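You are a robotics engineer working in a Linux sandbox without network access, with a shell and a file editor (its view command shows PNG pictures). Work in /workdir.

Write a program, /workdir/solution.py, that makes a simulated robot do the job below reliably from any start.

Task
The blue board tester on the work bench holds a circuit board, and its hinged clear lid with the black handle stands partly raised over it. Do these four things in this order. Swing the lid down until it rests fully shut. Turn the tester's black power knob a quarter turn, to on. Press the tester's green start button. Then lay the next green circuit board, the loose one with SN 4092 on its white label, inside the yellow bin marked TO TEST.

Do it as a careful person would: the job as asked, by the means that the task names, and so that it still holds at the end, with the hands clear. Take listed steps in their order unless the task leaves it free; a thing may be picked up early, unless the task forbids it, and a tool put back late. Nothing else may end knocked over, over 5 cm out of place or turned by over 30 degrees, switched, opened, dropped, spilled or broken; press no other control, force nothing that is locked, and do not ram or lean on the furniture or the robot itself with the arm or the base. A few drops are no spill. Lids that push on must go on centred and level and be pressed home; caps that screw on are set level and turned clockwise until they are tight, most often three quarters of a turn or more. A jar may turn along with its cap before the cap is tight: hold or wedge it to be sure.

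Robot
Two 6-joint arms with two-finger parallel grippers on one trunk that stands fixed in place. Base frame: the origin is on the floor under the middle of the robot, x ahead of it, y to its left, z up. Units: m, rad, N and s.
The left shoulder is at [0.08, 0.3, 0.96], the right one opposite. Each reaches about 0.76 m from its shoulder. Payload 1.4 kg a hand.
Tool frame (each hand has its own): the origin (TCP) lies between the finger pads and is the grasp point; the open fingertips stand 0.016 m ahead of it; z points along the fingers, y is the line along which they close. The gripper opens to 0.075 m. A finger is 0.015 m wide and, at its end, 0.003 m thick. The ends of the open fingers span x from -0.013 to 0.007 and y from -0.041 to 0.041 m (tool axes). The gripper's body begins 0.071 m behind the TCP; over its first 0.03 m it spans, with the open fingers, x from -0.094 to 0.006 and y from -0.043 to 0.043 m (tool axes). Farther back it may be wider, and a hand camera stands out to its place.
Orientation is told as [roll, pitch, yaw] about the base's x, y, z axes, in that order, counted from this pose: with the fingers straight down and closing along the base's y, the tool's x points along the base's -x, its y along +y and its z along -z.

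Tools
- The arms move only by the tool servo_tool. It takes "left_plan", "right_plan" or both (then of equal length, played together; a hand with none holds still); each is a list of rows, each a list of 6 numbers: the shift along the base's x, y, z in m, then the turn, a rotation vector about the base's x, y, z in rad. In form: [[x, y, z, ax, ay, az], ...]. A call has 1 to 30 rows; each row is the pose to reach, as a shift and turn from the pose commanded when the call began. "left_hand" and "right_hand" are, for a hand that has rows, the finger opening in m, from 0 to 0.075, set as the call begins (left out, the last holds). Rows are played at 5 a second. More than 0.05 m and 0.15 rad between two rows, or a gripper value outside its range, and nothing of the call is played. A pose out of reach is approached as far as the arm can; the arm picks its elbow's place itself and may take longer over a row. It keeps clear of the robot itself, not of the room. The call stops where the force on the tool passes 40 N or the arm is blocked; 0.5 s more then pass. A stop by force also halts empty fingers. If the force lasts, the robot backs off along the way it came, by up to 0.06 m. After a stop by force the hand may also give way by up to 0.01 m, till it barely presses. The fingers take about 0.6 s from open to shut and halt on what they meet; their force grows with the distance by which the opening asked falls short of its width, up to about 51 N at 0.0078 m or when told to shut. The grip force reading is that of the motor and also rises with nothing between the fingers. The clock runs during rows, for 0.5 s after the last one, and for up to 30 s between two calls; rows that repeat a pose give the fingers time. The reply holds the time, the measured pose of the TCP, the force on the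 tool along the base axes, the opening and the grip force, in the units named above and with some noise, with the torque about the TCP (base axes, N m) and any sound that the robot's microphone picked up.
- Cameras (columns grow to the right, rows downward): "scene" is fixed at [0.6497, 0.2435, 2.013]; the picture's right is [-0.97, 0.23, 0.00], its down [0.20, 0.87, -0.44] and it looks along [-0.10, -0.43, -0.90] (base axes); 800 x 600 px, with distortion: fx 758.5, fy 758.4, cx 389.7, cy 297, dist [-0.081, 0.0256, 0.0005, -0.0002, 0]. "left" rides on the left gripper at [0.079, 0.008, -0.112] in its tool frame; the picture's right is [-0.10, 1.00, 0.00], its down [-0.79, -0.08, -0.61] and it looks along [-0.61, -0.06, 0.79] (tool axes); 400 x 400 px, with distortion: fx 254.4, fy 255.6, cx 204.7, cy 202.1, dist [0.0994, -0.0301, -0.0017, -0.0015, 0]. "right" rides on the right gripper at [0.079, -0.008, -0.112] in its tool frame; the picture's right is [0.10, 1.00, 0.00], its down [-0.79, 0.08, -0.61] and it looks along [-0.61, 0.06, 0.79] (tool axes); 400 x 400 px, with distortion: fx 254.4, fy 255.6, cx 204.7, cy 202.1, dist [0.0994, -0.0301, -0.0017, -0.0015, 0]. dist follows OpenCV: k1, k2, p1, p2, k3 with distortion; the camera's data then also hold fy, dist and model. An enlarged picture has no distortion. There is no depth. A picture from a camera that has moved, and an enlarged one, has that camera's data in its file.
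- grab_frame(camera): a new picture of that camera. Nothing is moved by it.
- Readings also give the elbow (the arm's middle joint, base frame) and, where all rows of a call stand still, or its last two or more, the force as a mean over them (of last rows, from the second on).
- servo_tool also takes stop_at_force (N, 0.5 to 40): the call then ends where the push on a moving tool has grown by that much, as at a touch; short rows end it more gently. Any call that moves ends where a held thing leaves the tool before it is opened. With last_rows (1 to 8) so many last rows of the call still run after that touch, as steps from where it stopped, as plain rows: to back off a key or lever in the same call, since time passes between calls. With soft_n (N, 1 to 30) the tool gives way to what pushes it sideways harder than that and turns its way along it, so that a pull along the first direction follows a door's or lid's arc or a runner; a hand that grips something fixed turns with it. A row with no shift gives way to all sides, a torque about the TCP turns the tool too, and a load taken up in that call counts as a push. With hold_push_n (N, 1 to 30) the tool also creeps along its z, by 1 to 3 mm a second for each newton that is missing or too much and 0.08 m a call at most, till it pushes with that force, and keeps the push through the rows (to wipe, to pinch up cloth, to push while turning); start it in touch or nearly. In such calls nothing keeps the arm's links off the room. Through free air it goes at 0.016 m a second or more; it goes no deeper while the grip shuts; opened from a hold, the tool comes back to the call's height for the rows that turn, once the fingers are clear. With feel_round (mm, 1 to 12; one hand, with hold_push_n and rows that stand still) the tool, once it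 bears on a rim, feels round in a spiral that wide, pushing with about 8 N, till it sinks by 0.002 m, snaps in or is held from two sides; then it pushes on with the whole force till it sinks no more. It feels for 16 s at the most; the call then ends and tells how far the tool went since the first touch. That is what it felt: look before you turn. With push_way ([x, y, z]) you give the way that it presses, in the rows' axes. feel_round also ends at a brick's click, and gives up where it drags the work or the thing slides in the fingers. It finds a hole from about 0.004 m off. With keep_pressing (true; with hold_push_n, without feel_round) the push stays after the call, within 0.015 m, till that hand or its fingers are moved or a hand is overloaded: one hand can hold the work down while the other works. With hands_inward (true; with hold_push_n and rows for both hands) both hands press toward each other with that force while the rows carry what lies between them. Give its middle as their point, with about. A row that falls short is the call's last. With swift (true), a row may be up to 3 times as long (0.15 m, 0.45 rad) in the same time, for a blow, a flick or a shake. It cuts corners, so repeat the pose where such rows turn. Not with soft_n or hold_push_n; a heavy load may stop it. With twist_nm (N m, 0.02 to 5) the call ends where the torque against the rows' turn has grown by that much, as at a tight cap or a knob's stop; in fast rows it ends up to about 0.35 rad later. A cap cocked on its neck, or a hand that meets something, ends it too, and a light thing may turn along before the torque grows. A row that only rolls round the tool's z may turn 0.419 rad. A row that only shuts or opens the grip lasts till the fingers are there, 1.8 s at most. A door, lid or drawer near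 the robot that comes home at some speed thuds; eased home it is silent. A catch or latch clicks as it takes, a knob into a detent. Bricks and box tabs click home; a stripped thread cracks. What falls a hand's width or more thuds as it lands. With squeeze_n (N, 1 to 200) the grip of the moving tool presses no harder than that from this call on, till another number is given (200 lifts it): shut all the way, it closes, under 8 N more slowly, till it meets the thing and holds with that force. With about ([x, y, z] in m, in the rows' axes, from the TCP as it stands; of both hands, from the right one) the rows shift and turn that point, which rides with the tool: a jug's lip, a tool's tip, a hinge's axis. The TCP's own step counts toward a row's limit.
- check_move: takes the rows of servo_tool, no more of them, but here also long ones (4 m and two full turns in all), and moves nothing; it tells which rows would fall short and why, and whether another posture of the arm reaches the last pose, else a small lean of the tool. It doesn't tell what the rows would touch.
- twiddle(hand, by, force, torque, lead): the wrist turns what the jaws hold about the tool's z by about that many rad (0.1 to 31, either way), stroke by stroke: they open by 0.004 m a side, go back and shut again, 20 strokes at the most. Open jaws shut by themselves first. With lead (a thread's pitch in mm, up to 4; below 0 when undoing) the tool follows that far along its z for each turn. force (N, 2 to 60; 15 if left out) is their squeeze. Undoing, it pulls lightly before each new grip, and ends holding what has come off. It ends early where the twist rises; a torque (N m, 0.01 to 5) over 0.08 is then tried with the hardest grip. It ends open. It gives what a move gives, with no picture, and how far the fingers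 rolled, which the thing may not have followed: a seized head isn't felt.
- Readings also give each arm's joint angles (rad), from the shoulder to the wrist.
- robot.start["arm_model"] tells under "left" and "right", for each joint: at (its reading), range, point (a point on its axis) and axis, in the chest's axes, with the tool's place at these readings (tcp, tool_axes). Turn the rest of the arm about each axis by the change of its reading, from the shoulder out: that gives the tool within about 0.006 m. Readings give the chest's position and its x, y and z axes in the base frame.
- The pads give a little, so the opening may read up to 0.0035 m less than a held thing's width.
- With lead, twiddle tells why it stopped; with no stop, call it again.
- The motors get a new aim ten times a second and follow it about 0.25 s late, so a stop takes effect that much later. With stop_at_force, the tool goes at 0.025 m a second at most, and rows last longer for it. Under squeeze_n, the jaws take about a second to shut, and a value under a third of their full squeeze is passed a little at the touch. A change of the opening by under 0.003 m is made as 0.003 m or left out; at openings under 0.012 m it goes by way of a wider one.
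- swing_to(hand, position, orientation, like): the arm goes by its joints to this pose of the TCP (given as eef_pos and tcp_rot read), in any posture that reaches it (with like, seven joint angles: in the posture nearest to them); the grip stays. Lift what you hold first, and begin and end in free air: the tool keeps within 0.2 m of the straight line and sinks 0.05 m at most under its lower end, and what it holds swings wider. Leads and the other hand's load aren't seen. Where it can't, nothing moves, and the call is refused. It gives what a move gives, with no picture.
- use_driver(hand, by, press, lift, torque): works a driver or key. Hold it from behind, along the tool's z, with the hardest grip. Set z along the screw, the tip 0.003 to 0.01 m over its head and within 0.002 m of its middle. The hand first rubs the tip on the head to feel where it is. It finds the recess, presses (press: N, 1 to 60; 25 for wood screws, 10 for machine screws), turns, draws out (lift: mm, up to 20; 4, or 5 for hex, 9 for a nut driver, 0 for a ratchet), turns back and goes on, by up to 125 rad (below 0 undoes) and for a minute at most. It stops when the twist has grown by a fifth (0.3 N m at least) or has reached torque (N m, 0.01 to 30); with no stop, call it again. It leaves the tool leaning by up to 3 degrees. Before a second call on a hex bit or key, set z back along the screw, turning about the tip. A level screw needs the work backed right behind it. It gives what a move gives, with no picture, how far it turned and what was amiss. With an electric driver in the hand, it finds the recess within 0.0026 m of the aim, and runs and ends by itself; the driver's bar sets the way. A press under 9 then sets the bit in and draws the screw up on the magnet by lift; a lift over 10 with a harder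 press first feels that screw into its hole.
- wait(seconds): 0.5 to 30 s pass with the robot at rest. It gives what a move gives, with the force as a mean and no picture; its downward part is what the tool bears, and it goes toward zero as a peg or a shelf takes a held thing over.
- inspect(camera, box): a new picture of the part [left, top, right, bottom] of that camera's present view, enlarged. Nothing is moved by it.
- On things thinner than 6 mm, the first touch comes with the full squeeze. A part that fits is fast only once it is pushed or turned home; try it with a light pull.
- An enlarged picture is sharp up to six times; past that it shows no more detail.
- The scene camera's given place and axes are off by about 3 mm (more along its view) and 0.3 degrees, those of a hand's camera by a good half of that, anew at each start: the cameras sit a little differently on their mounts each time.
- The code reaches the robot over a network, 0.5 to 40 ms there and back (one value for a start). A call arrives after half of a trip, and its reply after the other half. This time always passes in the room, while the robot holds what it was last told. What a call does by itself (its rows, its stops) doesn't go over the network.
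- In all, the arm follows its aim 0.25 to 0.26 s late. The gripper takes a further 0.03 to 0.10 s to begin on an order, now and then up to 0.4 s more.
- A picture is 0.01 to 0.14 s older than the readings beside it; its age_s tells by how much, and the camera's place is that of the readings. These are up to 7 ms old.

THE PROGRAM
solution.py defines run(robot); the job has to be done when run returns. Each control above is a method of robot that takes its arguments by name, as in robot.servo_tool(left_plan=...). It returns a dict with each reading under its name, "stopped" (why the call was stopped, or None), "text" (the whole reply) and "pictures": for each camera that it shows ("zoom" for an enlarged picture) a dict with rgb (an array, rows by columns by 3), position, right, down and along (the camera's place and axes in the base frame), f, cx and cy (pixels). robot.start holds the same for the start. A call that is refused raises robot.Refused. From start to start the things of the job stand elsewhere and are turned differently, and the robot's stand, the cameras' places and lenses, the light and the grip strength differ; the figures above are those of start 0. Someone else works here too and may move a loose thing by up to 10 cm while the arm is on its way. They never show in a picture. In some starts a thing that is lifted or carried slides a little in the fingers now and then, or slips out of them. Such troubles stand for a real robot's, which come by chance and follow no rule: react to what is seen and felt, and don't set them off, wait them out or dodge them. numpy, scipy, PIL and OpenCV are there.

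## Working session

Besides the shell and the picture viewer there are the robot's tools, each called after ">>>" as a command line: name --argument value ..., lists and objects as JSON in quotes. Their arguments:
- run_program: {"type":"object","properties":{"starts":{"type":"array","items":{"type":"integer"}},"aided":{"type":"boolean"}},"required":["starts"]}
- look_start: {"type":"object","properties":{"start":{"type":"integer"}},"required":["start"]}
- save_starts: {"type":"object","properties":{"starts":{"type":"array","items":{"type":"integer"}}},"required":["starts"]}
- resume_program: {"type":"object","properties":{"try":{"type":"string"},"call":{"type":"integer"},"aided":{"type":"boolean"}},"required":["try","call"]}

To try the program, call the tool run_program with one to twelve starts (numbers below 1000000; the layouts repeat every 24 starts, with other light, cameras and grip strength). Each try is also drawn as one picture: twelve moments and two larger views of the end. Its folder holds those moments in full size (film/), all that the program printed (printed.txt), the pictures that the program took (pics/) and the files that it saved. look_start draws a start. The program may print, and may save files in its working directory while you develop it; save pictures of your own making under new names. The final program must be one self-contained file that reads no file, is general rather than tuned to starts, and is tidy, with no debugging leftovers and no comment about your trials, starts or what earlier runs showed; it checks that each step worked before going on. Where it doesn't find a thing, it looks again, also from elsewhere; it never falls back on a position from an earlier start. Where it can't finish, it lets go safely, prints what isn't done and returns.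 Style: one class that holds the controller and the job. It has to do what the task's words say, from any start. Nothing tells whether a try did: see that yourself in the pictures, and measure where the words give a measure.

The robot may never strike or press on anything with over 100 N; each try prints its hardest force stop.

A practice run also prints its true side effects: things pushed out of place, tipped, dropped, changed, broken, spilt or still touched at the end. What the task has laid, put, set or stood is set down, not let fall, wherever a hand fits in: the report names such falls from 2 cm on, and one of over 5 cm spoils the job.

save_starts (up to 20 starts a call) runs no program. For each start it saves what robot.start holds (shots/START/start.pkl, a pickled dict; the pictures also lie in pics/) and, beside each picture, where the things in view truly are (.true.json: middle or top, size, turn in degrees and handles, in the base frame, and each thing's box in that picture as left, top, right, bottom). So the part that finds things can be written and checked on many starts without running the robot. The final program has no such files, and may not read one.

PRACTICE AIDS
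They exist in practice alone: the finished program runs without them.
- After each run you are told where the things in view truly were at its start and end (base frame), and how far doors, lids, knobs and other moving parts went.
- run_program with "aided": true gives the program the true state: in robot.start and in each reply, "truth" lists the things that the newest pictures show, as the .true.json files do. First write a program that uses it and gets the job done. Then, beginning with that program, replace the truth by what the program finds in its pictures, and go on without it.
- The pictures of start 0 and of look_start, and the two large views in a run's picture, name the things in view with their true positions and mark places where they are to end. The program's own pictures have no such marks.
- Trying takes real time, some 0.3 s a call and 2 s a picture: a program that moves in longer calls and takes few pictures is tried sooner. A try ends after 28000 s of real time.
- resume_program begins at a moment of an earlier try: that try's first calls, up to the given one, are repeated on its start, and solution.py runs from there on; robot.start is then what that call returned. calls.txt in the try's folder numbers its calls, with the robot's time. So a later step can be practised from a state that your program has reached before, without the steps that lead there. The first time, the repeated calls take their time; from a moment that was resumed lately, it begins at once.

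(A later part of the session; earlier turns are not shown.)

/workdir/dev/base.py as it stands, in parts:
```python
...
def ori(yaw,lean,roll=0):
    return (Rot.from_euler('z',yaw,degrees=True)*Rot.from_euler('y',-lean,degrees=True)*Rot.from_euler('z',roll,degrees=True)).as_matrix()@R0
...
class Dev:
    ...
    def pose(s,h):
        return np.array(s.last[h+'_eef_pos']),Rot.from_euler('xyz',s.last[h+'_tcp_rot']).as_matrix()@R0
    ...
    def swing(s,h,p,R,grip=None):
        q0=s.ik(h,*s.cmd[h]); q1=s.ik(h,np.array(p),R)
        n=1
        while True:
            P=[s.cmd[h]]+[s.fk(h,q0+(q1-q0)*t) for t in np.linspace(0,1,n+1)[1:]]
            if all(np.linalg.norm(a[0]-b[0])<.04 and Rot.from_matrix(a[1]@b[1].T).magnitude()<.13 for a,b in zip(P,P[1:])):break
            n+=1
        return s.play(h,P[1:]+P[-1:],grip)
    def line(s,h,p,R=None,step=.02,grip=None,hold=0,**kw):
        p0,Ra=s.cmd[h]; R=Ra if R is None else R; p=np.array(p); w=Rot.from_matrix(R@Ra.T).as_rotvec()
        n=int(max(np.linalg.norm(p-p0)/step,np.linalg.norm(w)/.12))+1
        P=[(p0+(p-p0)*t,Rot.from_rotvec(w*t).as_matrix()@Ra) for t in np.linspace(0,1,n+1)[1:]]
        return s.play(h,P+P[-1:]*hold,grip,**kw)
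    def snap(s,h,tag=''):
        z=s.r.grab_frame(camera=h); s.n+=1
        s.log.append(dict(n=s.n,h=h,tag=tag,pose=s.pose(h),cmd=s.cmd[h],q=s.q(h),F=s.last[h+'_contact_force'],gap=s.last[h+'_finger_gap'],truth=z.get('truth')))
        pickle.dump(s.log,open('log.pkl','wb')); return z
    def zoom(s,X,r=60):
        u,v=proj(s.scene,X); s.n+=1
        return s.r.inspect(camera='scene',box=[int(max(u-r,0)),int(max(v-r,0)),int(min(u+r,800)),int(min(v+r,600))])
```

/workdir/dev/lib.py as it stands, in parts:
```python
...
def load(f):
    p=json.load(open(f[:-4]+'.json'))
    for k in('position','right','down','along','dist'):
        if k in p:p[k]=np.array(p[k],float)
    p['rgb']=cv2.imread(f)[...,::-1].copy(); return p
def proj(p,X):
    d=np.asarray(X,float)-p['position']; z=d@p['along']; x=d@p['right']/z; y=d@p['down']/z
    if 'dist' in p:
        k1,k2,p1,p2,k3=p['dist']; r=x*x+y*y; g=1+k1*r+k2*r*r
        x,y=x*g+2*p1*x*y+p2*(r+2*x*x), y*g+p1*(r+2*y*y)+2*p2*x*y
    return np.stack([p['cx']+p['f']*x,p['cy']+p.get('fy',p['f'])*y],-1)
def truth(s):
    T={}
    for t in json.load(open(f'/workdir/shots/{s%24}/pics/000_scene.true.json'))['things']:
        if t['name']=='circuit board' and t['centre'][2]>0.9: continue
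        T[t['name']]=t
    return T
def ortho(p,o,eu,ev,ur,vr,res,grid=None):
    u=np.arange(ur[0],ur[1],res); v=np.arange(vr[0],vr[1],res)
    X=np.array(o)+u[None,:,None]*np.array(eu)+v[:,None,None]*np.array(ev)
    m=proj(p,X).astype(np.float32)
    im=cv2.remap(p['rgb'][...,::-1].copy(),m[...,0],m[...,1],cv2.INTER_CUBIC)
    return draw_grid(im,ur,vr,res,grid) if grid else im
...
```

View /workdir/dev/m.png

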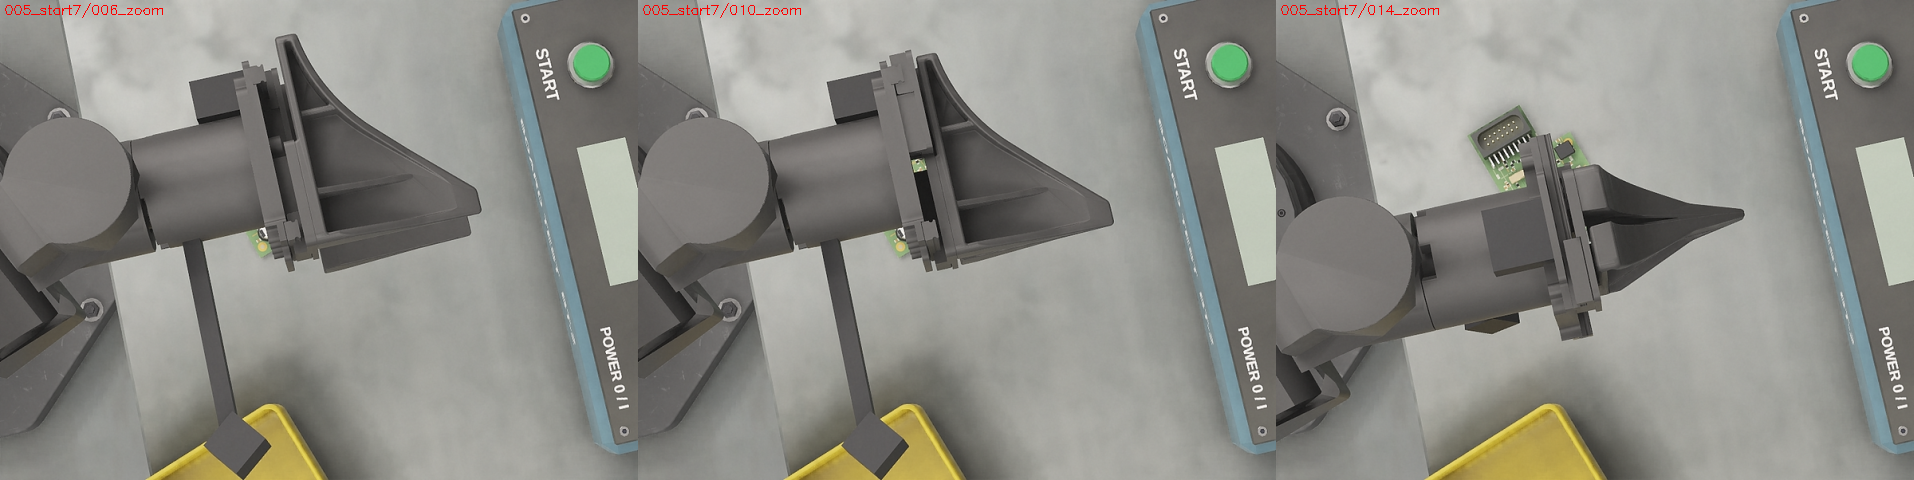

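View /workdir/dev/m2.png

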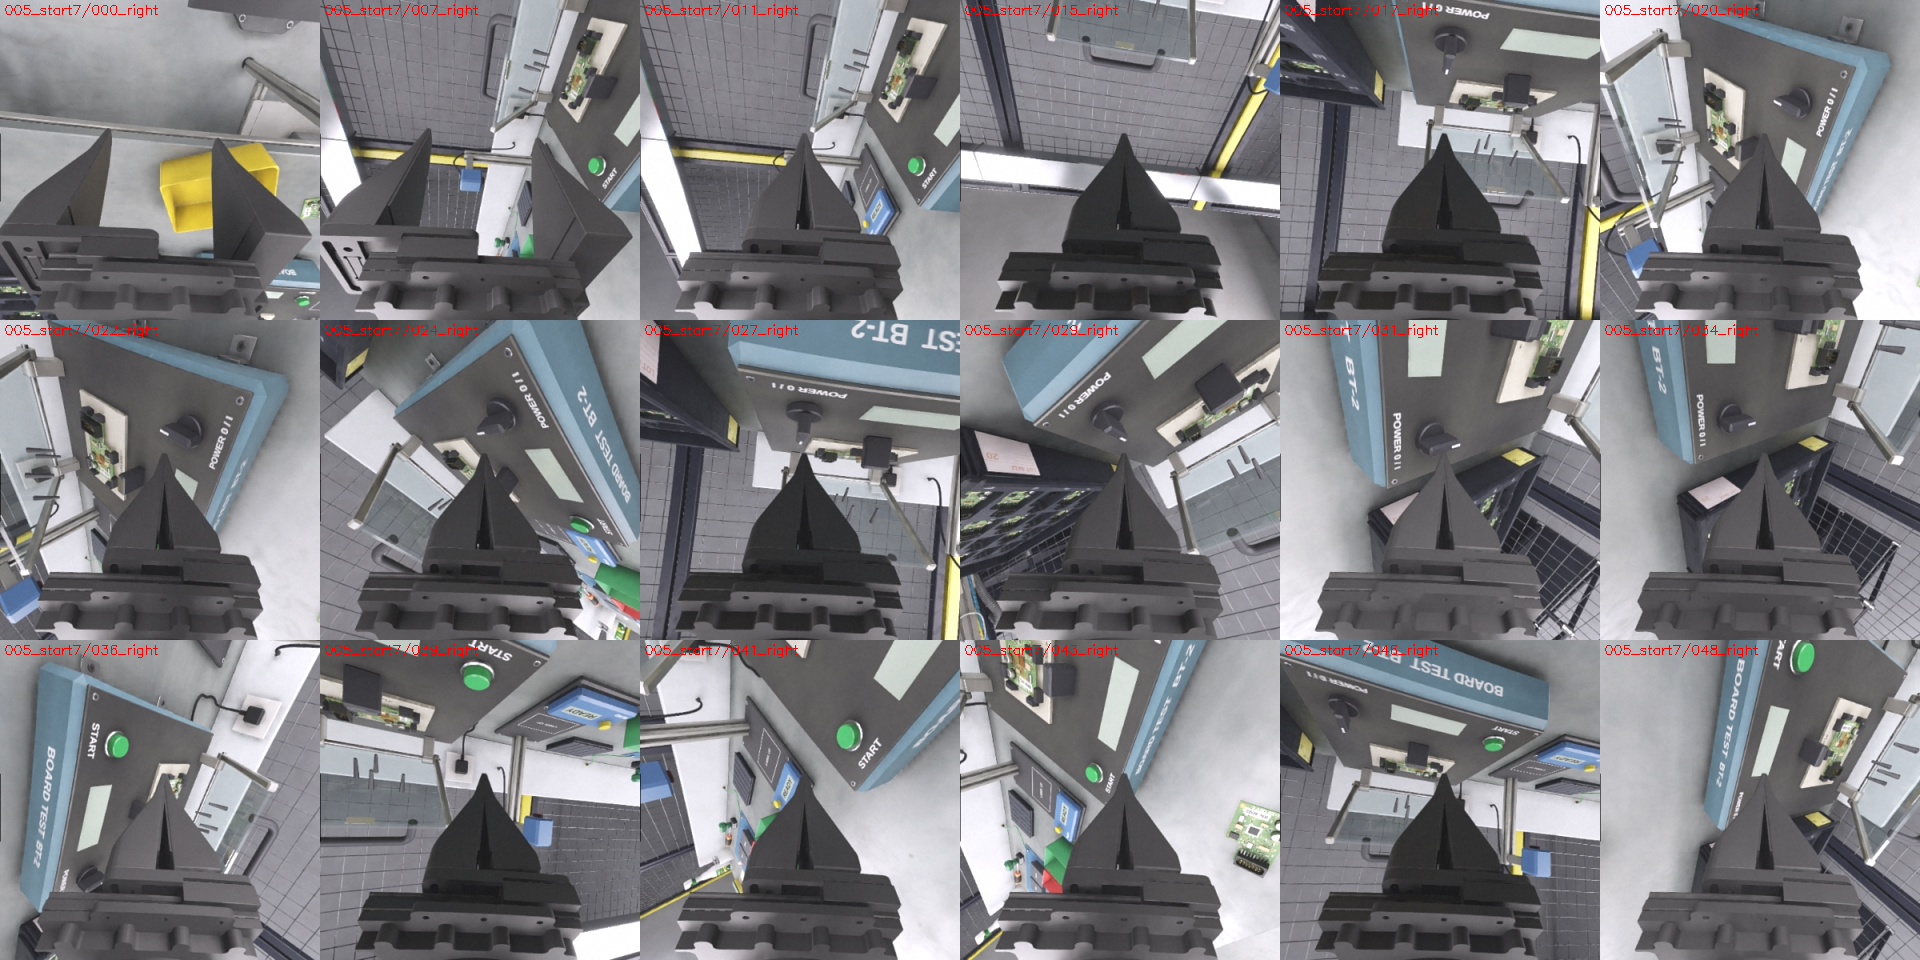

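```bash
cd /workdir/dev; cat > t3.py <<'E'
from lib import *
from scipy.spatial.transform import Rotation as Rot
L=pickle.load(open('../runs/005_start7/log.pkl','rb'))
ims=[]
for l,f,ax in zip(L[:3],('006','010','014'),(0,0,1)):
    p=load(f'../runs/005_start7/pics/{f}_zoom.png'); P,R=l['pose']
    off=R[:,1]*(-0.0375 if f=='006' else 0)
    if f=='006' and off[2]<0: off=-off
    ims.append(ortho(p,P+off,R[:,2],R[:,ax],(-.2,.04),(-.12,.11),.0004,.02))
    print(R)
cv2.imwrite('m.png',np.hstack(ims))
E
python3 t3.py >/dev/null; head -8 ../runs/005_start7/printed.txt | cut -c1-250; cat ../runs/005_start7/calls.txt | head -12
```

```text
1 t 0.8 p [ 0.2365 -0.4639  1.0345] err [  -0.2    0.1 -119.9] [0.1 0.1 0.1] F [-1.0, 0.3, -0.2] q [-0.632  0.024  0.     1.585  1.529  1.583 -0.628] fk [-0.4  0.4 -0.1] gap 0.075  [('right hand out of reach, approached as far as the arm can', 'row 1
2 t 2.7 p [ 0.4446 -0.4668  1.0827] err [-5.4 -2.8  2.7] [-0.3  0.4 -0.1] F [-4.6, 1.4, -2.6] q [-0.487  0.192  0.     1.299  1.018  1.274 -0.387] fk [-0.2  0.3 -0.2] gap 0.075  
3 t 7.1 p [ 0.5222 -0.1997  1.15  ] err [ 2.2  0.3 -0. ] [0.1 0.2 0.3] F [2.5, 1.0, -0.2] q [ 0.452 -0.026  0.     2.131 -0.531  2.018 -1.567] fk [-0.1  0.  -0. ] gap 0.075  
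4 t 8.4 p [ 0.5222 -0.1998  1.1499] err [ 2.2  0.2 -0.1] [0.1 0.2 0.3] F [3.3, 1.2, 0.4] q [ 0.452 -0.026  0.     2.131 -0.531  2.018 -1.567] fk [-0.1  0.1  0.1] gap 0.075  
7 t 9.8 p [ 0.5222 -0.2     1.1498] err [ 2.2  0.  -0.2] [-0.   0.2  0.3] F [3.7, 1.6, 0.3] q [ 0.452 -0.026  0.     2.131 -0.531  2.018 -1.567] fk [-0.1  0.3  0.2] gap 0.0  
8 t 11.1 p [ 0.5222 -0.2     1.1498] err [ 2.2  0.  -0.2] [-0.   0.2  0.3] F [3.6, 1.5, 1.9] q [ 0.452 -0.026  0.     2.131 -0.531  2.018 -1.569] fk [-0.1  0.3  0.3] gap 0.0  
11 t 14.5 p [ 0.5201 -0.1992  1.1449] err [ 0.1  0.8 -5.1] [-0.4  0.5 -0.2] F [-0.6, 0.9, -3.1] q [ 0.333 -0.126  0.     2.059 -0.356  1.908 -0.005] fk [ 0.1 -0.1  0.8] gap 0.0  
14 t 16.3 p [ 0.597  -0.2915  1.0647] err [-3.  -1.5  4.7] [-0.3 -0.6 -0.4] F [-6.7, -0.5, -2.8] q [ 0.017  0.361  0.     1.333  0.476  1.578 -0.002] fk [ 0.3 -0.7 -0.2] gap 0.0  
1 0.8 s servo_tool
2 2.7 s servo_tool
3 7.1 s servo_tool
4 8.4 s servo_tool
5 8.4 s inspect
6 8.4 s grab_frame
7 9.8 s servo_tool
8 11.1 s servo_tool
9 11.1 s inspect
10 11.2 s grab_frame
11 14.5 s servo_tool
12 14.5 s inspect
```

View /workdir/dev/m.png

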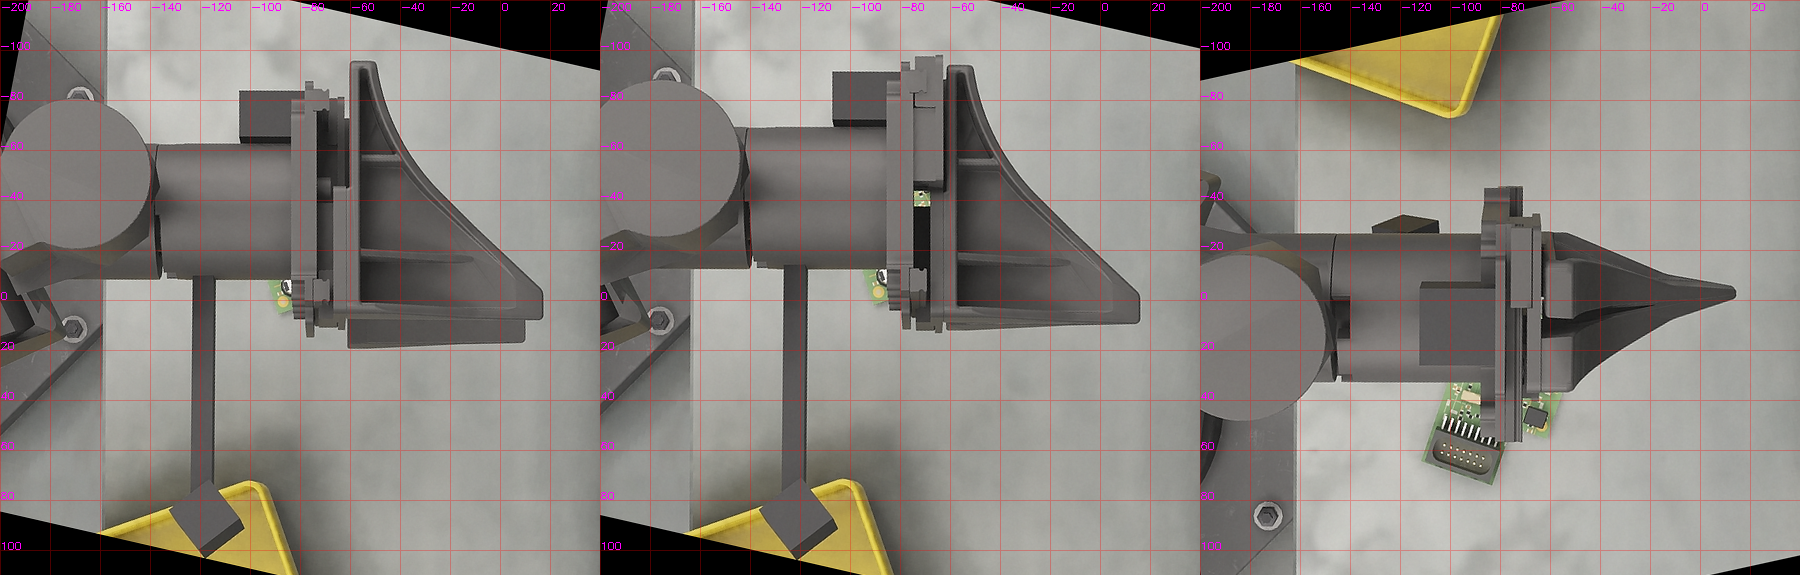

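```bash
cd /workdir/dev; cat > vis.py <<'E'
import numpy as np, cv2
from scipy.spatial.transform import Rotation as Rot
from scipy.ndimage import map_coordinates
from scipy.optimize import least_squares
from lib import proj
def channels(rgb):
    a=cv2.GaussianBlur(rgb.astype(np.float32),(0,0),0.7)+12
    r,g,b=a[...,0],a[...,1],a[...,2]; s=r+g+b
    return np.stack([s/3/s.mean()*3/0.35,(b-r)/s/0.05,(g-(r+b)/2)/s/0.04,((r+g)/2-b)/s/0.08])
LIGHT,BLUE,GREEN,YELLOW=range(4)
def edge(a,b,side,ch,step,tag=0):
    a,b=np.array(a,float),np.array(b,float); n=max(2,int(np.linalg.norm(b-a)/step)); t=(b-a)/np.linalg.norm(b-a)
    return [[*(a+(b-a)*(i+.5)/n),*t,*side,ch,tag] for i in range(n)]
def loop(pts,z,ch,step,sign=1,tag=0,closed=True):
    out=[]
    for a,b in list(zip(pts,pts[1:]+pts[:1]))[:len(pts)-(not closed)]:
        t=np.subtract(b,a)/np.linalg.norm(np.subtract(b,a))
        out+=edge([*a,z],[*b,z],[-t[1]*sign,t[0]*sign,0],ch,step,tag)
    return out
def rect(x0,x1,y0,y1): return [(x0,y0),(x1,y0),(x1,y1),(x0,y1)]
def ring(c,r,ch,n,tag=0):
    return [[c[0]+r*np.cos(a),c[1]+r*np.sin(a),c[2],-np.sin(a),np.cos(a),0,-np.cos(a),-np.sin(a),0,ch,tag] for a in np.arange(n)*2*np.pi/n]
def cam_pts(p,X): return (X-p['position'])@np.array([p['right'],p['down'],p['along']]).T
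def match(p,C,S,R,t,w,mask=None):
    X=S[:,:3]@R.T+t; u=proj(p,X); T=proj(p,X+1e-4*S[:,3:6]@R.T)-u; N=proj(p,X+1e-4*S[:,6:9]@R.T)-u
    T/=np.linalg.norm(T,axis=1)[:,None]; n=np.c_[-T[:,1],T[:,0]]; n*=np.sign((n*N).sum(1))[:,None]
    s=np.arange(-w-1.5,w+1.6,.5); P=u[:,None,None]+s[None,:,None,None]*n[:,None,None]+np.array([-1,0,1.])[None,None,:,None]*T[:,None,None]
    v=map_coordinates(C,[np.broadcast_to(S[:,9,None,None],P.shape[:3]),P[...,1],P[...,0]],order=1,mode='nearest').mean(2)
    g=v[:,4:]-v[:,:-4]; ss=s[2:-2]
    i=np.clip(np.argmax(g*np.exp(-.5*(ss/w)**2),1),1,len(ss)-2); k=np.arange(len(S))
    a,b,c=g[k,i-1],g[k,i],g[k,i+1]; off=ss[i]+.5*np.clip(.5*(a-c)/np.minimum(a-2*b+c,-1e-6),-1,1)
    H,W=C.shape[1:]; cp=cam_pts(p,X)
    vis=(u[:,0]>4)&(u[:,1]>4)&(u[:,0]<W-5)&(u[:,1]<H-5)&(cp[:,2]>.02)&(np.hypot(cp[:,0],cp[:,1])<1.3*cp[:,2])
    if mask is not None: vis&=mask[np.clip(u[:,1],0,H-1).astype(int),np.clip(u[:,0],0,W-1).astype(int)]==0
    return u+off[:,None]*n,n,vis&(b>.25),vis
def icp(p,C,S,R,t,ws=(8,5,3,2,2),mask=None):
    for w in ws:
        m,n,ok,vis=match(p,C,S,R,t,w,mask); c=(S[ok,:3]@R.T+t).mean(0)
        def mv(x): D=Rot.from_rotvec(x[:3]).as_matrix(); return D@R,D@(t-c)+c+x[3:]
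        def f(x):
            R2,t2=mv(x); return np.r_[((proj(p,S[ok,:3]@R2.T+t2)-m[ok])*n[ok]).sum(1),x[:3]/.1,x[3:]/.02]
        r=least_squares(f,np.zeros(6),loss='cauchy',f_scale=w/4,x_scale=[.01]*3+[.001]*3); R,t=mv(r.x)
    res=((proj(p,S[:,:3]@R.T+t)-m)*n).sum(1)
    return R,t,m,n,ok,vis,res
def score(p,C,S,Rs,ts,d,mask=None):
    H,W=C.shape[1:]; out=[]; ch=S[:,9].astype(int)
    for sg in(1,-1):
        X=np.einsum('kij,nj->kni',Rs,S[:,:3]+sg*d*S[:,6:9])+ts[:,None]; u=np.nan_to_num(proj(p,X))
        i=np.clip(u[...,1]+.5,0,H-1).astype(int); j=np.clip(u[...,0]+.5,0,W-1).astype(int)
        ok=(i>0)&(j>0)&(i<H-1)&(j<W-1)
        if mask is not None: ok&=mask[i,j]==0
        out.append(np.where(ok,C[ch,i,j],np.nan))
    return np.nan_to_num(np.clip(out[0]-out[1],-1,1)).mean(1)
def anneal(p,C,S,R,t,c,sr,sp,mask=None):
    rng=np.random.default_rng(0); x=np.zeros((1,6)); sig=np.array([sr]*3+[sp]*3)
    for d,k in((.006,1),(.005,.5),(.004,.3),(.003,.2),(.002,.1)):
        y=x[rng.integers(len(x),size=1500)]+rng.normal(size=(1500,6))*sig*k
        D=Rot.from_rotvec(y[:,:3]).as_matrix(); s=score(p,C,S,D@R,D@(t-c)+c+y[:,3:],d,mask)
        x=y[np.argsort(-s)[:15]]
    D=Rot.from_rotvec(x[0,:3]).as_matrix(); return D@R,D@(t-c)+c+x[0,3:]
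def hand_mask(p,P,R,gap):
    m=np.zeros(p['rgb'].shape[:2],np.uint8)
    for sg in(1,-1):
        pts=[[x,sg*(gap/2+y),z] for z,x0,th in((.018,-.006,.005),(0,-.021,.009),(-.02,-.04,.015),(-.055,-.095,.033),(-.07,-.095,.033)) for x in(x0,.009) for y in(-.002,th)]
        cv2.fillConvexPoly(m,cv2.convexHull(proj(p,np.array(pts)@R.T+P).astype(np.int32)),1)
    pts=[[x,y,z] for x in(-.095,.01) for y in(-.072,.072) for z in(-.06,-.09)]
    cv2.fillConvexPoly(m,cv2.convexHull(proj(p,np.array(pts)@R.T+P).astype(np.int32)),1)
    return m
def draw(p,S,R,t,ok,vis,mask=None,k=2):
    im=p['rgb'][...,::-1].copy()
    if mask is not None: im[mask>0,0]=120
    im=cv2.resize(im,None,fx=k,fy=k,interpolation=cv2.INTER_CUBIC)
    for u,o,v in zip(proj(p,S[:,:3]@R.T+t),ok,vis):
        if v: cv2.circle(im,tuple((((u+.5)*k-.5)*16).astype(int)),20,(0,0,255) if o else (255,0,255),-1,cv2.LINE_AA,4)
    return im
def tester(g=None):
    g=g or dict(dx0=-.135,dx1=-.105,dy=.0425,px=.154,py=.134,pz=0,bx0=-.02,bx1=.08,by=.07,bz=.006,gr=.0095,gz=.011,gx=-.115,gy=.09)
    S=loop(rect(g['dx0'],g['dx1'],-g['dy'],g['dy']),0,LIGHT,.004,tag=0)
    S+=loop([(.1,g['py']),(-g['px'],g['py']),(-g['px'],-g['py']),(.1,-g['py'])],g['pz'],BLUE,.008,-1,tag=1,closed=False)
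    S+=loop([(g['bx1'],g['by']),(g['bx0'],g['by']),(g['bx0'],-g['by']),(g['bx1'],-g['by'])],g['bz'],LIGHT,.008,tag=2,closed=False)
    S+=ring([g['gx'],g['gy'],g['gz']],g['gr'],GREEN,16,tag=3)
    return np.array(S)
E
cat > t4.py <<'E'
from lib import *
from vis import *
import time
L=pickle.load(open('../runs/005_start7/log.pkl','rb'))
fs=sorted(glob.glob('../runs/005_start7/pics/*_right.png'))[1:]
S=tester(); t0=np.array([.76,-.2,.955]); ims=[]
for l,f in list(zip(L,fs))[3:]:
    p=load(f); C=channels(p['rgb']); P,Rt=l['pose']; mask=hand_mask(p,P,Rt,l['gap']); tt=time.time()
    R,t=anneal(p,C,S,np.eye(3),t0,P,.05,.006,mask)
    R,t,m,n,ok,vis,res=icp(p,C,S,R,t,(5,3,2,2),mask)
    Pt=R.T@(P-t)+t0
    print(f[-13:],ok.sum(),vis.sum(),'rms %.2f'%np.sqrt(np.mean(res[ok]**2)),'dP',(Pt-P)*1e3,'E',np.degrees(Rot.from_matrix(R.T).as_rotvec()),'tool',np.degrees(Rt.T@Rot.from_matrix(R.T).as_rotvec()),'%.1f'%(time.time()-tt))
    ims.append(draw(p,S,R,t,ok,vis,mask,1.2))
cv2.imwrite('m.png',np.vstack([np.hstack(ims[i:i+4]) for i in(0,4,8)]))
E
python3 t4.py
```

```text
017_right.png 111 143 rms 0.49 dP [-3.1634  1.9784 -5.8618] E [-1.512   1.0016  0.7364] tool [ 0.2364  1.0153 -1.6568] 0.5
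020_right.png 91 98 rms 0.44 dP [-0.839   1.763  -6.6313] E [-2.3482  0.9276  0.4324] tool [-0.9693  1.1846 -2.054 ] 0.4
022_right.png 77 82 rms 0.52 dP [-1.4388  3.5037 -6.2798] E [-2.5609 -0.2641  0.4033] tool [ 0.2141  1.4999 -2.1202] 0.4
024_right.png 155 162 rms 1.07 dP [-0.8916  2.3713 -3.544 ] E [-1.8279  1.7403  1.0766] tool [-0.9249  1.5876 -2.0379] 0.4
027_right.png 67 136 rms 0.32 dP [  7.2059   6.2448 -11.7273] E [-1.2591 -0.1655  0.0117] tool [ 0.733  -0.143  -1.0272] 0.4
029_right.png 74 93 rms 0.95 dP [-0.27    4.1978 -6.6021] E [-2.3102  0.3721  1.4222] tool [ 0.7029 -0.1494 -2.6423] 0.4
031_right.png 52 73 rms 0.41 dP [  4.1964  -0.4474 -17.3097] E [-0.0807 -1.8857  1.5422] tool [-1.8978  0.975  -1.1784] 0.4
034_right.png 58 85 rms 0.59 dP [-0.136   4.2919 -9.185 ] E [-2.0761  0.4721  0.9158] tool [ 0.5046 -0.6539 -2.1655] 0.5
036_right.png 125 126 rms 0.95 dP [ 3.4333 -1.3971 -5.4175] E [-0.9078  3.5592  0.7151] tool [ 3.6585  0.769  -0.1671] 0.4
039_right.png 47 87 rms 0.70 dP [-1.9054 -2.3157 -9.248 ] E [-1.6884  0.1131  0.4005] tool [ 0.5544  0.6582 -1.5111] 0.4
041_right.png 56 88 rms 0.69 dP [  1.5044  -1.138  -12.4627] E [-1.5293  0.4141  0.7834] tool [-0.8985  0.1403 -1.5155] 0.4
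043_right.png 109 136 rms 0.64 dP [-1.0576  1.4624 -8.8762] E [-1.6322  0.541   0.8488] tool [-0.8639  0.6017 -1.6027] 0.5
046_right.png 133 197 rms 1.22 dP [-2.1686  1.2412 -6.5371] E [-1.6521  0.8062  1.1485] tool [ 0.2099  1.1059 -1.8524] 0.4
048_right.png 128 137 rms 0.83 dP [ -1.0145   0.1249 -11.3955] E [-0.8498 -0.2135  1.1843] tool [-0.0504  0.0798 -1.4702] 0.5
```

View /workdir/dev/m.png

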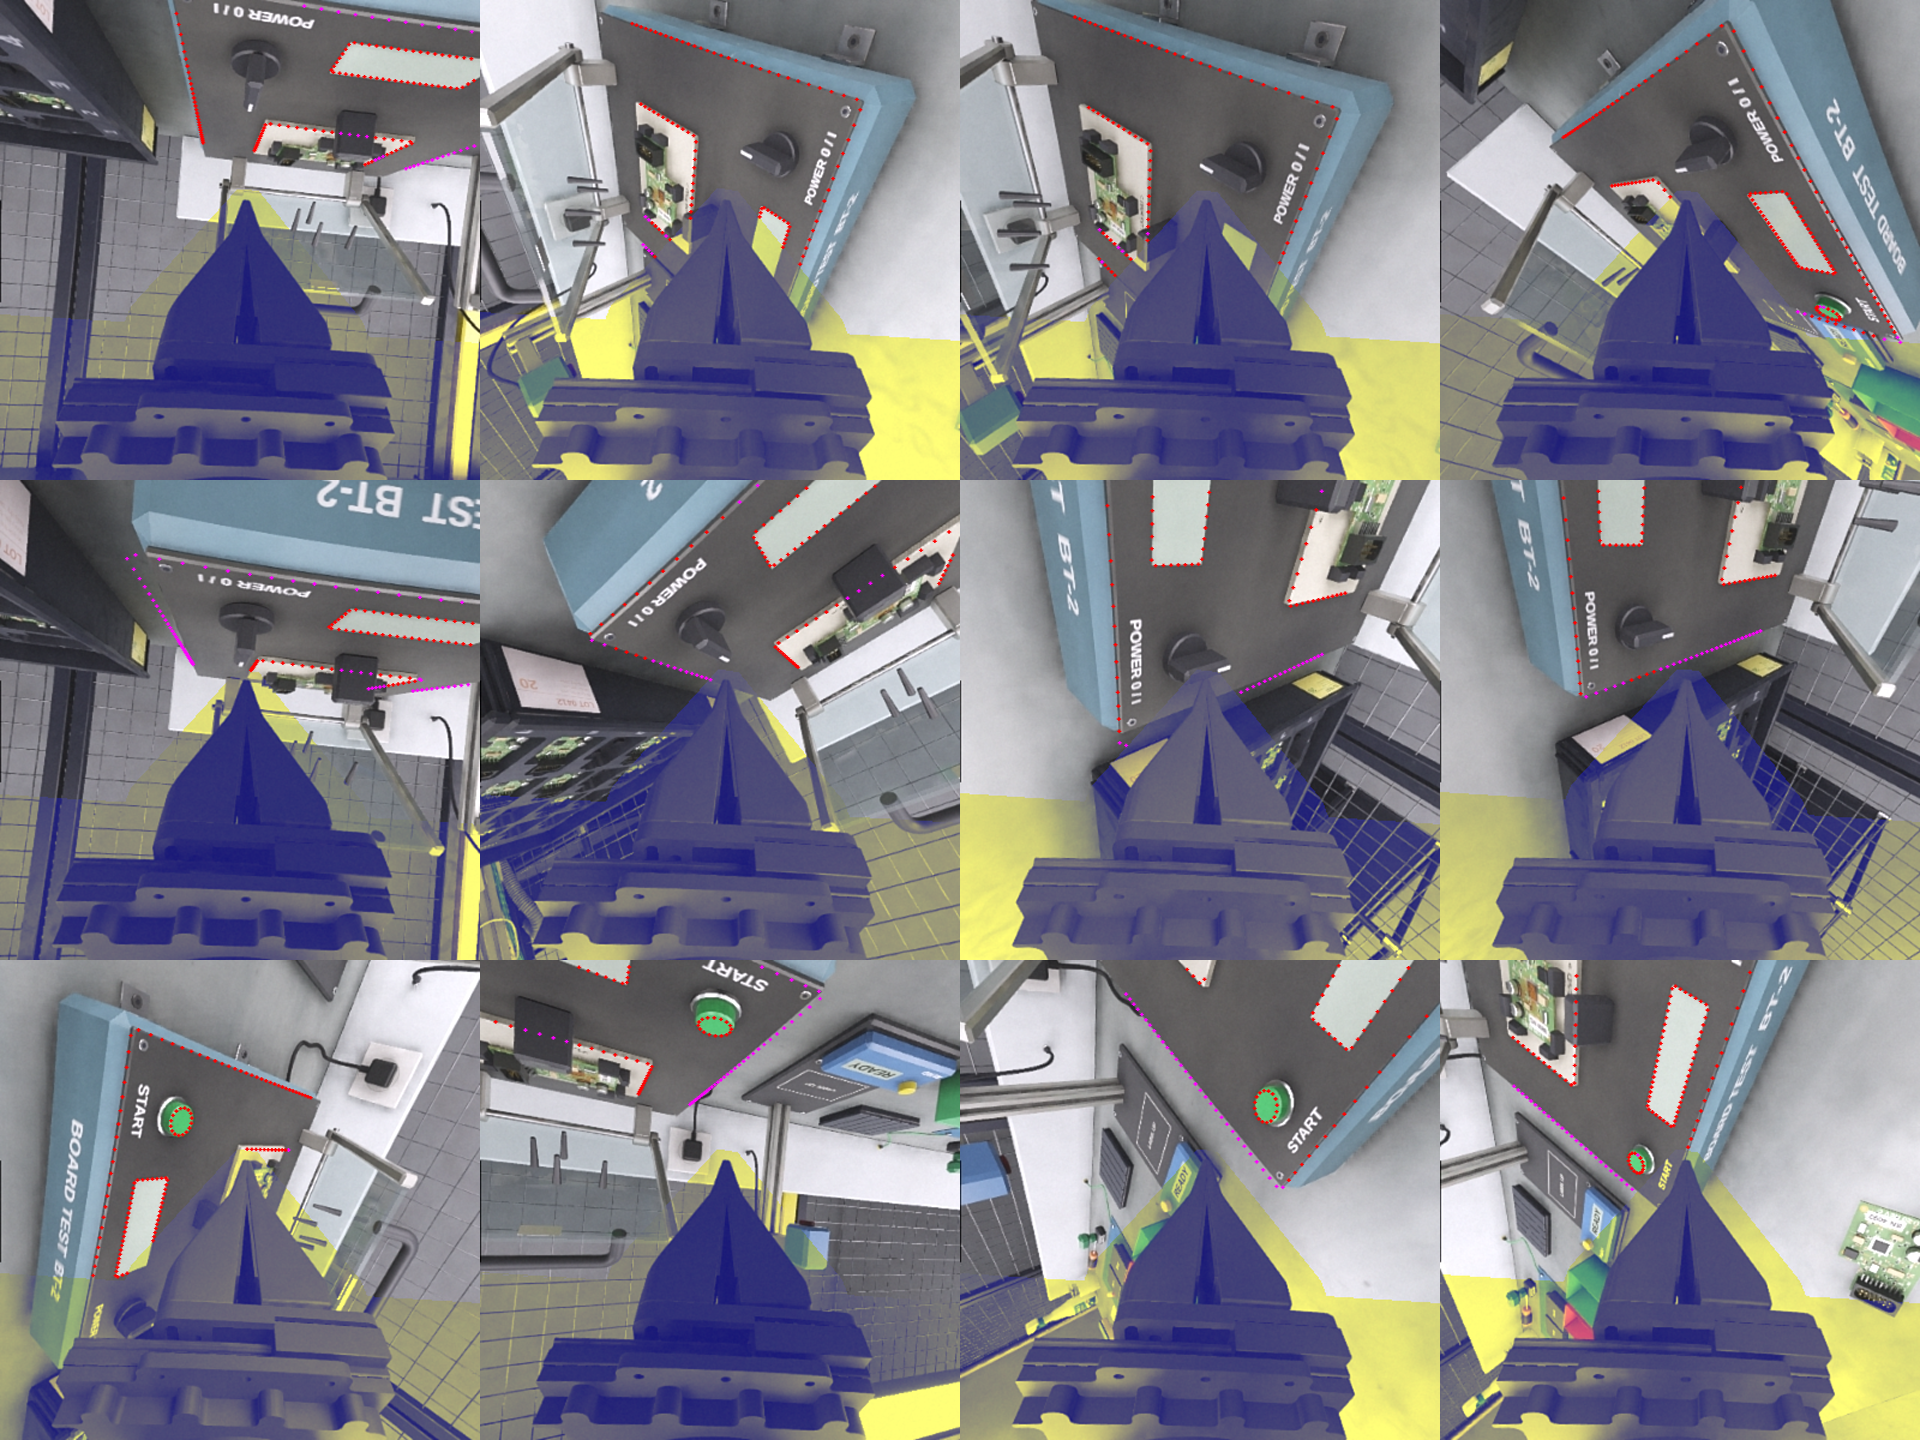

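```bash
cd /workdir/dev; cat > t5.py <<'E'
from lib import *
import vis
from vis import *
def channels2(rgb):
    a=cv2.GaussianBlur(rgb.astype(np.float32),(0,0),0.6)+12
    r,g,b=a[...,0],a[...,1],a[...,2]; s=r+g+b
    return np.stack([b/np.median(b)/0.35,(b-r)/s/0.05,(g-(r+b)/2)/s/0.04,((r+g)/2-b)/s/0.08])
G=dict(dx0=-.135,dx1=-.105,dy=.0425,dz=0.0,px=.154,py=.134,pz=0,pzl=-.001,bx0=-.02,by=.07,bz=.006,bzl=0,gr=.0095,kz=.022,k0=.007,k1=.0175,kw=.0011,cx=0.)
def model(g,cam,ref=None):
    S=loop(rect(g['dx0'],g['dx1'],-g['dy'],g['dy']),g['dz'],LIGHT,.004,tag=0) if 0 else []
    def poly(pts,ns,zt,zl,sign,tag):
        out=[]
        for a,b,n in zip(pts,pts[1:],ns):
            a,b=np.array(a),np.array(b); t=(b-a)/np.linalg.norm(b-a); inn=np.array([-t[1],t[0]])
            z=zl if (cam[:2]-a)@inn<0 else zt
            out+=[[*(a+(b-a)*(i+.5)/n),z,*t,0,*(inn*sign),0,LIGHT,tag] for i in range(n)]
        return out
    r=rect(g['dx0'],g['dx1'],-g['dy'],g['dy']); S+=poly(r+r[:1],(6,16,6,16),g['dz'],g['dz'],1,0)
    S+=poly([(.1,g['py']),(-g['px'],g['py']),(-g['px'],-g['py']),(.1,-g['py'])],(25,30,25),g['pz'],g['pzl'],-1,1)
    S+=poly([(.07,g['by']),(g['bx0'],g['by']),(g['bx0'],-g['by']),(.07,-g['by'])],(10,16,10),g['bz'],g['bzl'],1,2)
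    for s in ring([-.115,.09,.011],g['gr'],GREEN,24,tag=3):
        c=(cam[:2]-s[:2])@np.array(s[6:8])
        if c<0: s[2]=9
        S.append(s)
    return np.array(S)
pics=[]
for s in (2,4,7,14,16,20):
    t0=np.array([.76,truth(s)['tester lid']['centre'][1],.955])
    for n in(1,2):
        p=load(f'/workdir/runs/004_start{s}/pics/00{n}_zoom.png'); pics.append([p,channels2(p['rgb']),None,t0,t0,.005,.006,1])
L=pickle.load(open('../runs/005_start7/log.pkl','rb'))
fs=sorted(glob.glob('../runs/005_start7/pics/*_right.png'))[1:]
for l,f in list(zip(L,fs))[3:]:
    p=load(f); P,Rt=l['pose']; pics.append([p,channels2(p['rgb']),hand_mask(p,P,Rt,l['gap']),np.array([.76,-.2,.955]),P,.04,.006,0])
poses=[];cams=[]
for p,C,mask,t0,c,sr,sp,sc in pics:
    cam=p['position']-t0; S=model(G,cam); S=S[S[:,2]<1]
    R,t=anneal(p,C,S,np.eye(3),t0,c,sr,sp,mask); R,t,*_=icp(p,C,S,R,t,(6,4,3),mask); poses.append((R,t)); cams.append(cam)
keys=[k for k in G if k not in('kz','k0','k1','kw','cx')]
for it,w in enumerate((4,3,2,2)):
    M=[]
    for (p,C,mask,*_),(R,t),cam in zip(pics,poses,cams):
        S=model(G,cam); m,n,ok,v=match(p,C,S,R,t,w,mask); M.append((m,n,ok&(S[:,2]<1)))
    for gn in range(4):
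        def resid(G,i,x):
            S=model(G,cams[i]); m,n,ok=M[i]; R,t=poses[i]; p,_,_,t0,c,sr,sp,sc=pics[i]
            R=Rot.from_rotvec(x[:3]).as_matrix()@R; t=t+x[3:]
            r=((proj(p,S[ok,:3]@R.T+t)-m[ok])*n[ok]).sum(1)
            return np.r_[r/.7,Rot.from_matrix(R).as_rotvec()/sr,(t-t0)/(.007 if sc else .02)]
        nk=len(keys); H=np.zeros((nk+6*len(pics),)*2); b=np.zeros(len(H)); rms=[]
        for i in range(len(pics)):
            r=resid(G,i,np.zeros(6)); J=[(resid({**G,k:G[k]+1e-5},i,np.zeros(6))-r)/1e-5 for k in keys]+[(resid(G,i,e*1e-6)-r)/1e-6 for e in np.eye(6)]
            J=np.array(J).T; W=1/(1+r*r); W[-6:]=1; ix=np.r_[:nk,nk+6*i:nk+6*i+6]
            H[np.ix_(ix,ix)]+=J.T@(W[:,None]*J); b[ix]-=J.T@(W*r); rms.append(np.median(abs(r))*.7)
        x=np.linalg.solve(H+np.eye(len(H))*1e-3,b)
        for k,d in zip(keys,x): G[k]+=d
        poses=[(Rot.from_rotvec(x[nk+6*i:nk+6*i+3]).as_matrix()@R,t+x[nk+6*i+3:nk+6*i+6]) for i,(R,t) in enumerate(poses)]
    print({k:round(float(v)*1e3,2) for k,v in G.items() if k in keys},np.round(rms,2))
for (p,C,mask,t0,P,sr,sp,sc),(R,t) in zip(pics,poses):
    print(sc,(R.T@(P-t)+t0-P)*1e3,np.degrees(Rot.from_matrix(R.T).as_rotvec()))
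pickle.dump(poses,open('ba_poses.pkl','wb'))
E
python3 t5.py
```

```text
{'dx0': -135.1, 'dx1': -104.99, 'dy': 42.58, 'dz': 0.58, 'px': 154.15, 'py': 134.08, 'pz': -0.52, 'pzl': -1.84, 'bx0': -19.87, 'by': 70.07, 'bz': 5.42, 'bzl': 2.23, 'gr': 10.79} [0.08 0.08 0.13 0.17 0.07 0.05 0.09 0.14 0.21 0.24 0.1  0.1  0.22 0.21 0.21 0.23 0.57 0.33 0.17 0.19 0.26 0.56 0.07 0.15 0.32 0.26]
{'dx0': -135.12, 'dx1': -104.99, 'dy': 42.58, 'dz': 0.42, 'px': 154.1, 'py': 134.07, 'pz': -0.75, 'pzl': -3.16, 'bx0': -19.96, 'by': 70.14, 'bz': 5.05, 'bzl': 2.82, 'gr': 10.77} [0.08 0.06 0.13 0.18 0.06 0.08 0.11 0.13 0.12 0.12 0.09 0.05 0.18 0.15 0.18 0.12 0.54 0.72 0.11 0.09 0.18 0.48 0.09 0.09 0.24 0.21]
{'dx0': -135.12, 'dx1': -104.98, 'dy': 42.58, 'dz': 0.3, 'px': 154.09, 'py': 134.08, 'pz': -0.97, 'pzl': -3.41, 'bx0': -19.99, 'by': 70.17, 'bz': 4.83, 'bzl': 3.12, 'gr': 10.76} [0.08 0.05 0.13 0.16 0.07 0.09 0.11 0.12 0.12 0.1  0.09 0.05 0.19 0.14 0.16 0.1  0.43 0.64 0.12 0.11 0.14 0.25 0.08 0.09 0.21 0.15]
{'dx0': -135.11, 'dx1': -104.97, 'dy': 42.57, 'dz': 0.33, 'px': 154.08, 'py': 134.1, 'pz': -1.12, 'pzl': -3.48, 'bx0': -20.06, 'by': 70.2, 'bz': 4.73, 'bzl': 3.72, 'gr': 10.76} [0.09 0.06 0.13 0.15 0.08 0.1  0.12 0.13 0.11 0.1  0.1  0.07 0.18 0.13 0.14 0.11 0.2  0.73 0.09 0.1  0.12 0.17 0.07 0.08 0.14 0.14]
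1 [-9.6141 -0.9413 -3.9888] [ 0.0947 -0.1412 -0.1075]
1 [-9.7598 -1.119  -3.5805] [ 0.0491 -0.0004 -0.1169]
1 [-2.4729 10.6095 -2.5063] [ 0.7258 -0.0948  0.0634]
1 [-2.4201 10.3471 -2.9614] [0.4765 0.1287 0.02  ]
1 [4.7172 2.9683 2.855 ] [-0.0698 -0.1473 -0.0358]
1 [4.512  2.8902 2.6905] [-0.0135 -0.0887 -0.0361]
1 [-0.8696 -1.0987 -0.9588] [ 0.1932 -0.0715  0.0648]
1 [-0.8372 -1.1317 -0.4011] [ 0.2954 -0.1661  0.0219]
1 [ 2.7081 -1.486  -0.309 ] [-0.0943  0.1682 -0.0943]
1 [ 3.277  -1.4481  1.1255] [ 0.0038 -0.8316 -0.0685]
1 [-1.0202  2.5316  3.8898] [ 0.057  -0.1742 -0.083 ]
1 [-0.9992  2.3999  4.8218] [ 0.0174 -0.1003 -0.0655]
0 [-0.8967  1.0626 -5.8871] [-0.9137  2.0115  0.9178]
0 [ 0.8443 -0.4181 -6.8686] [-1.0838  2.2002  0.7694]
0 [ 0.1011  1.9144 -7.7452] [-1.057   1.3262  0.8702]
0 [-0.5147  1.4602 -5.9113] [-0.7571  1.8305  1.1395]
0 [-1.3429  1.6991 -6.9126] [-0.9443  2.0905  0.8889]
0 [-13.6478   2.1669   6.3267] [-0.1136  5.1164  0.8827]
0 [-1.0993  3.4238 -4.7688] [-1.4177  2.5101  0.6   ]
0 [-0.2346  4.4481 -4.5227] [-1.5366  2.4913  0.5046]
0 [-1.0691 -0.5794 -8.579 ] [-1.5966  0.6729  0.5734]
0 [-0.083  -3.2508 -6.5093] [-1.4795  1.88    0.9193]
0 [ 1.7524 -2.178  -8.4589] [-1.5186  1.7259  0.9085]
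0 [ 0.2533  0.0795 -6.5104] [-1.1626  1.6626  1.2081]
0 [-1.68    0.6244 -4.9688] [-1.2159  1.491   1.0254]
0 [-1.5087  0.9729 -5.22  ] [-0.9887  1.5633  1.0835]
```

```bash
cd /workdir; cat dev/base.py > solution.py; cat >> solution.py <<'E'
def state(d):
    T=d.truth(); print('   ',{k[:12]:T[k]['now'] for k in('tester lid','tester power switch','green start button') if k in T})
def run(robot):
    d=Dev(robot); T=d.truth(); k=np.array(T['tester power switch']['centre']); y=k[1]+.09
    h='right' if y<0 else 'left'; sy=-.3 if h=='right' else .3
    p,R=d.pose(h)
    d.line(h,[p[0]-.02,p[1],1.0])
    yl=y+np.clip(sy-y,-.03,.03); yaw=np.degrees(np.arctan2(yl-sy,.7))
    d.swing(h,[.55,yl,1.13],ori(yaw,75),0)
    def at(a,up):
        b=np.radians(a+12.4); bar=np.array([.895-.1833*np.cos(b),yl,.996+.1833*np.sin(b)])
        R=ori(yaw,70+a*25/35); return bar-R[:,0]*(.0135+up)+R[:,2]*.003,R
    p,R=at(35,.025); d.swing(h,p-R[:,2]*.06,R); d.snap(h); d.line(h,p,R); d.snap(h); d.zoom(p,80); state(d)
    d.line(h,*at(35,0)); state(d)
    for a in (30,25,20,15,10,5,0):
        d.line(h,*at(a,0),step=.005); state(d)
    d.snap(h)
    for u in (-.005,-.01,-.015,-.02):
        d.line(h,*at(0,u),step=.005); state(d)
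    d.zoom(p,80)
    d.line(h,*at(0,.03)); state(d); d.snap(h)
    yaw=np.degrees(np.arctan2(k[1]-sy,.58))
    d.swing(h,[.62,k[1],1.05],ori(yaw,50,90)); d.snap(h); d.zoom([.76,y,.98],130); state(d)
    for roll in (90,45,0,-45,-90):
        d.swing(h,[.615,k[1],1.01],ori(yaw,45 if roll else 52,roll)); d.snap(h)
E
```

```text
(no output)
```

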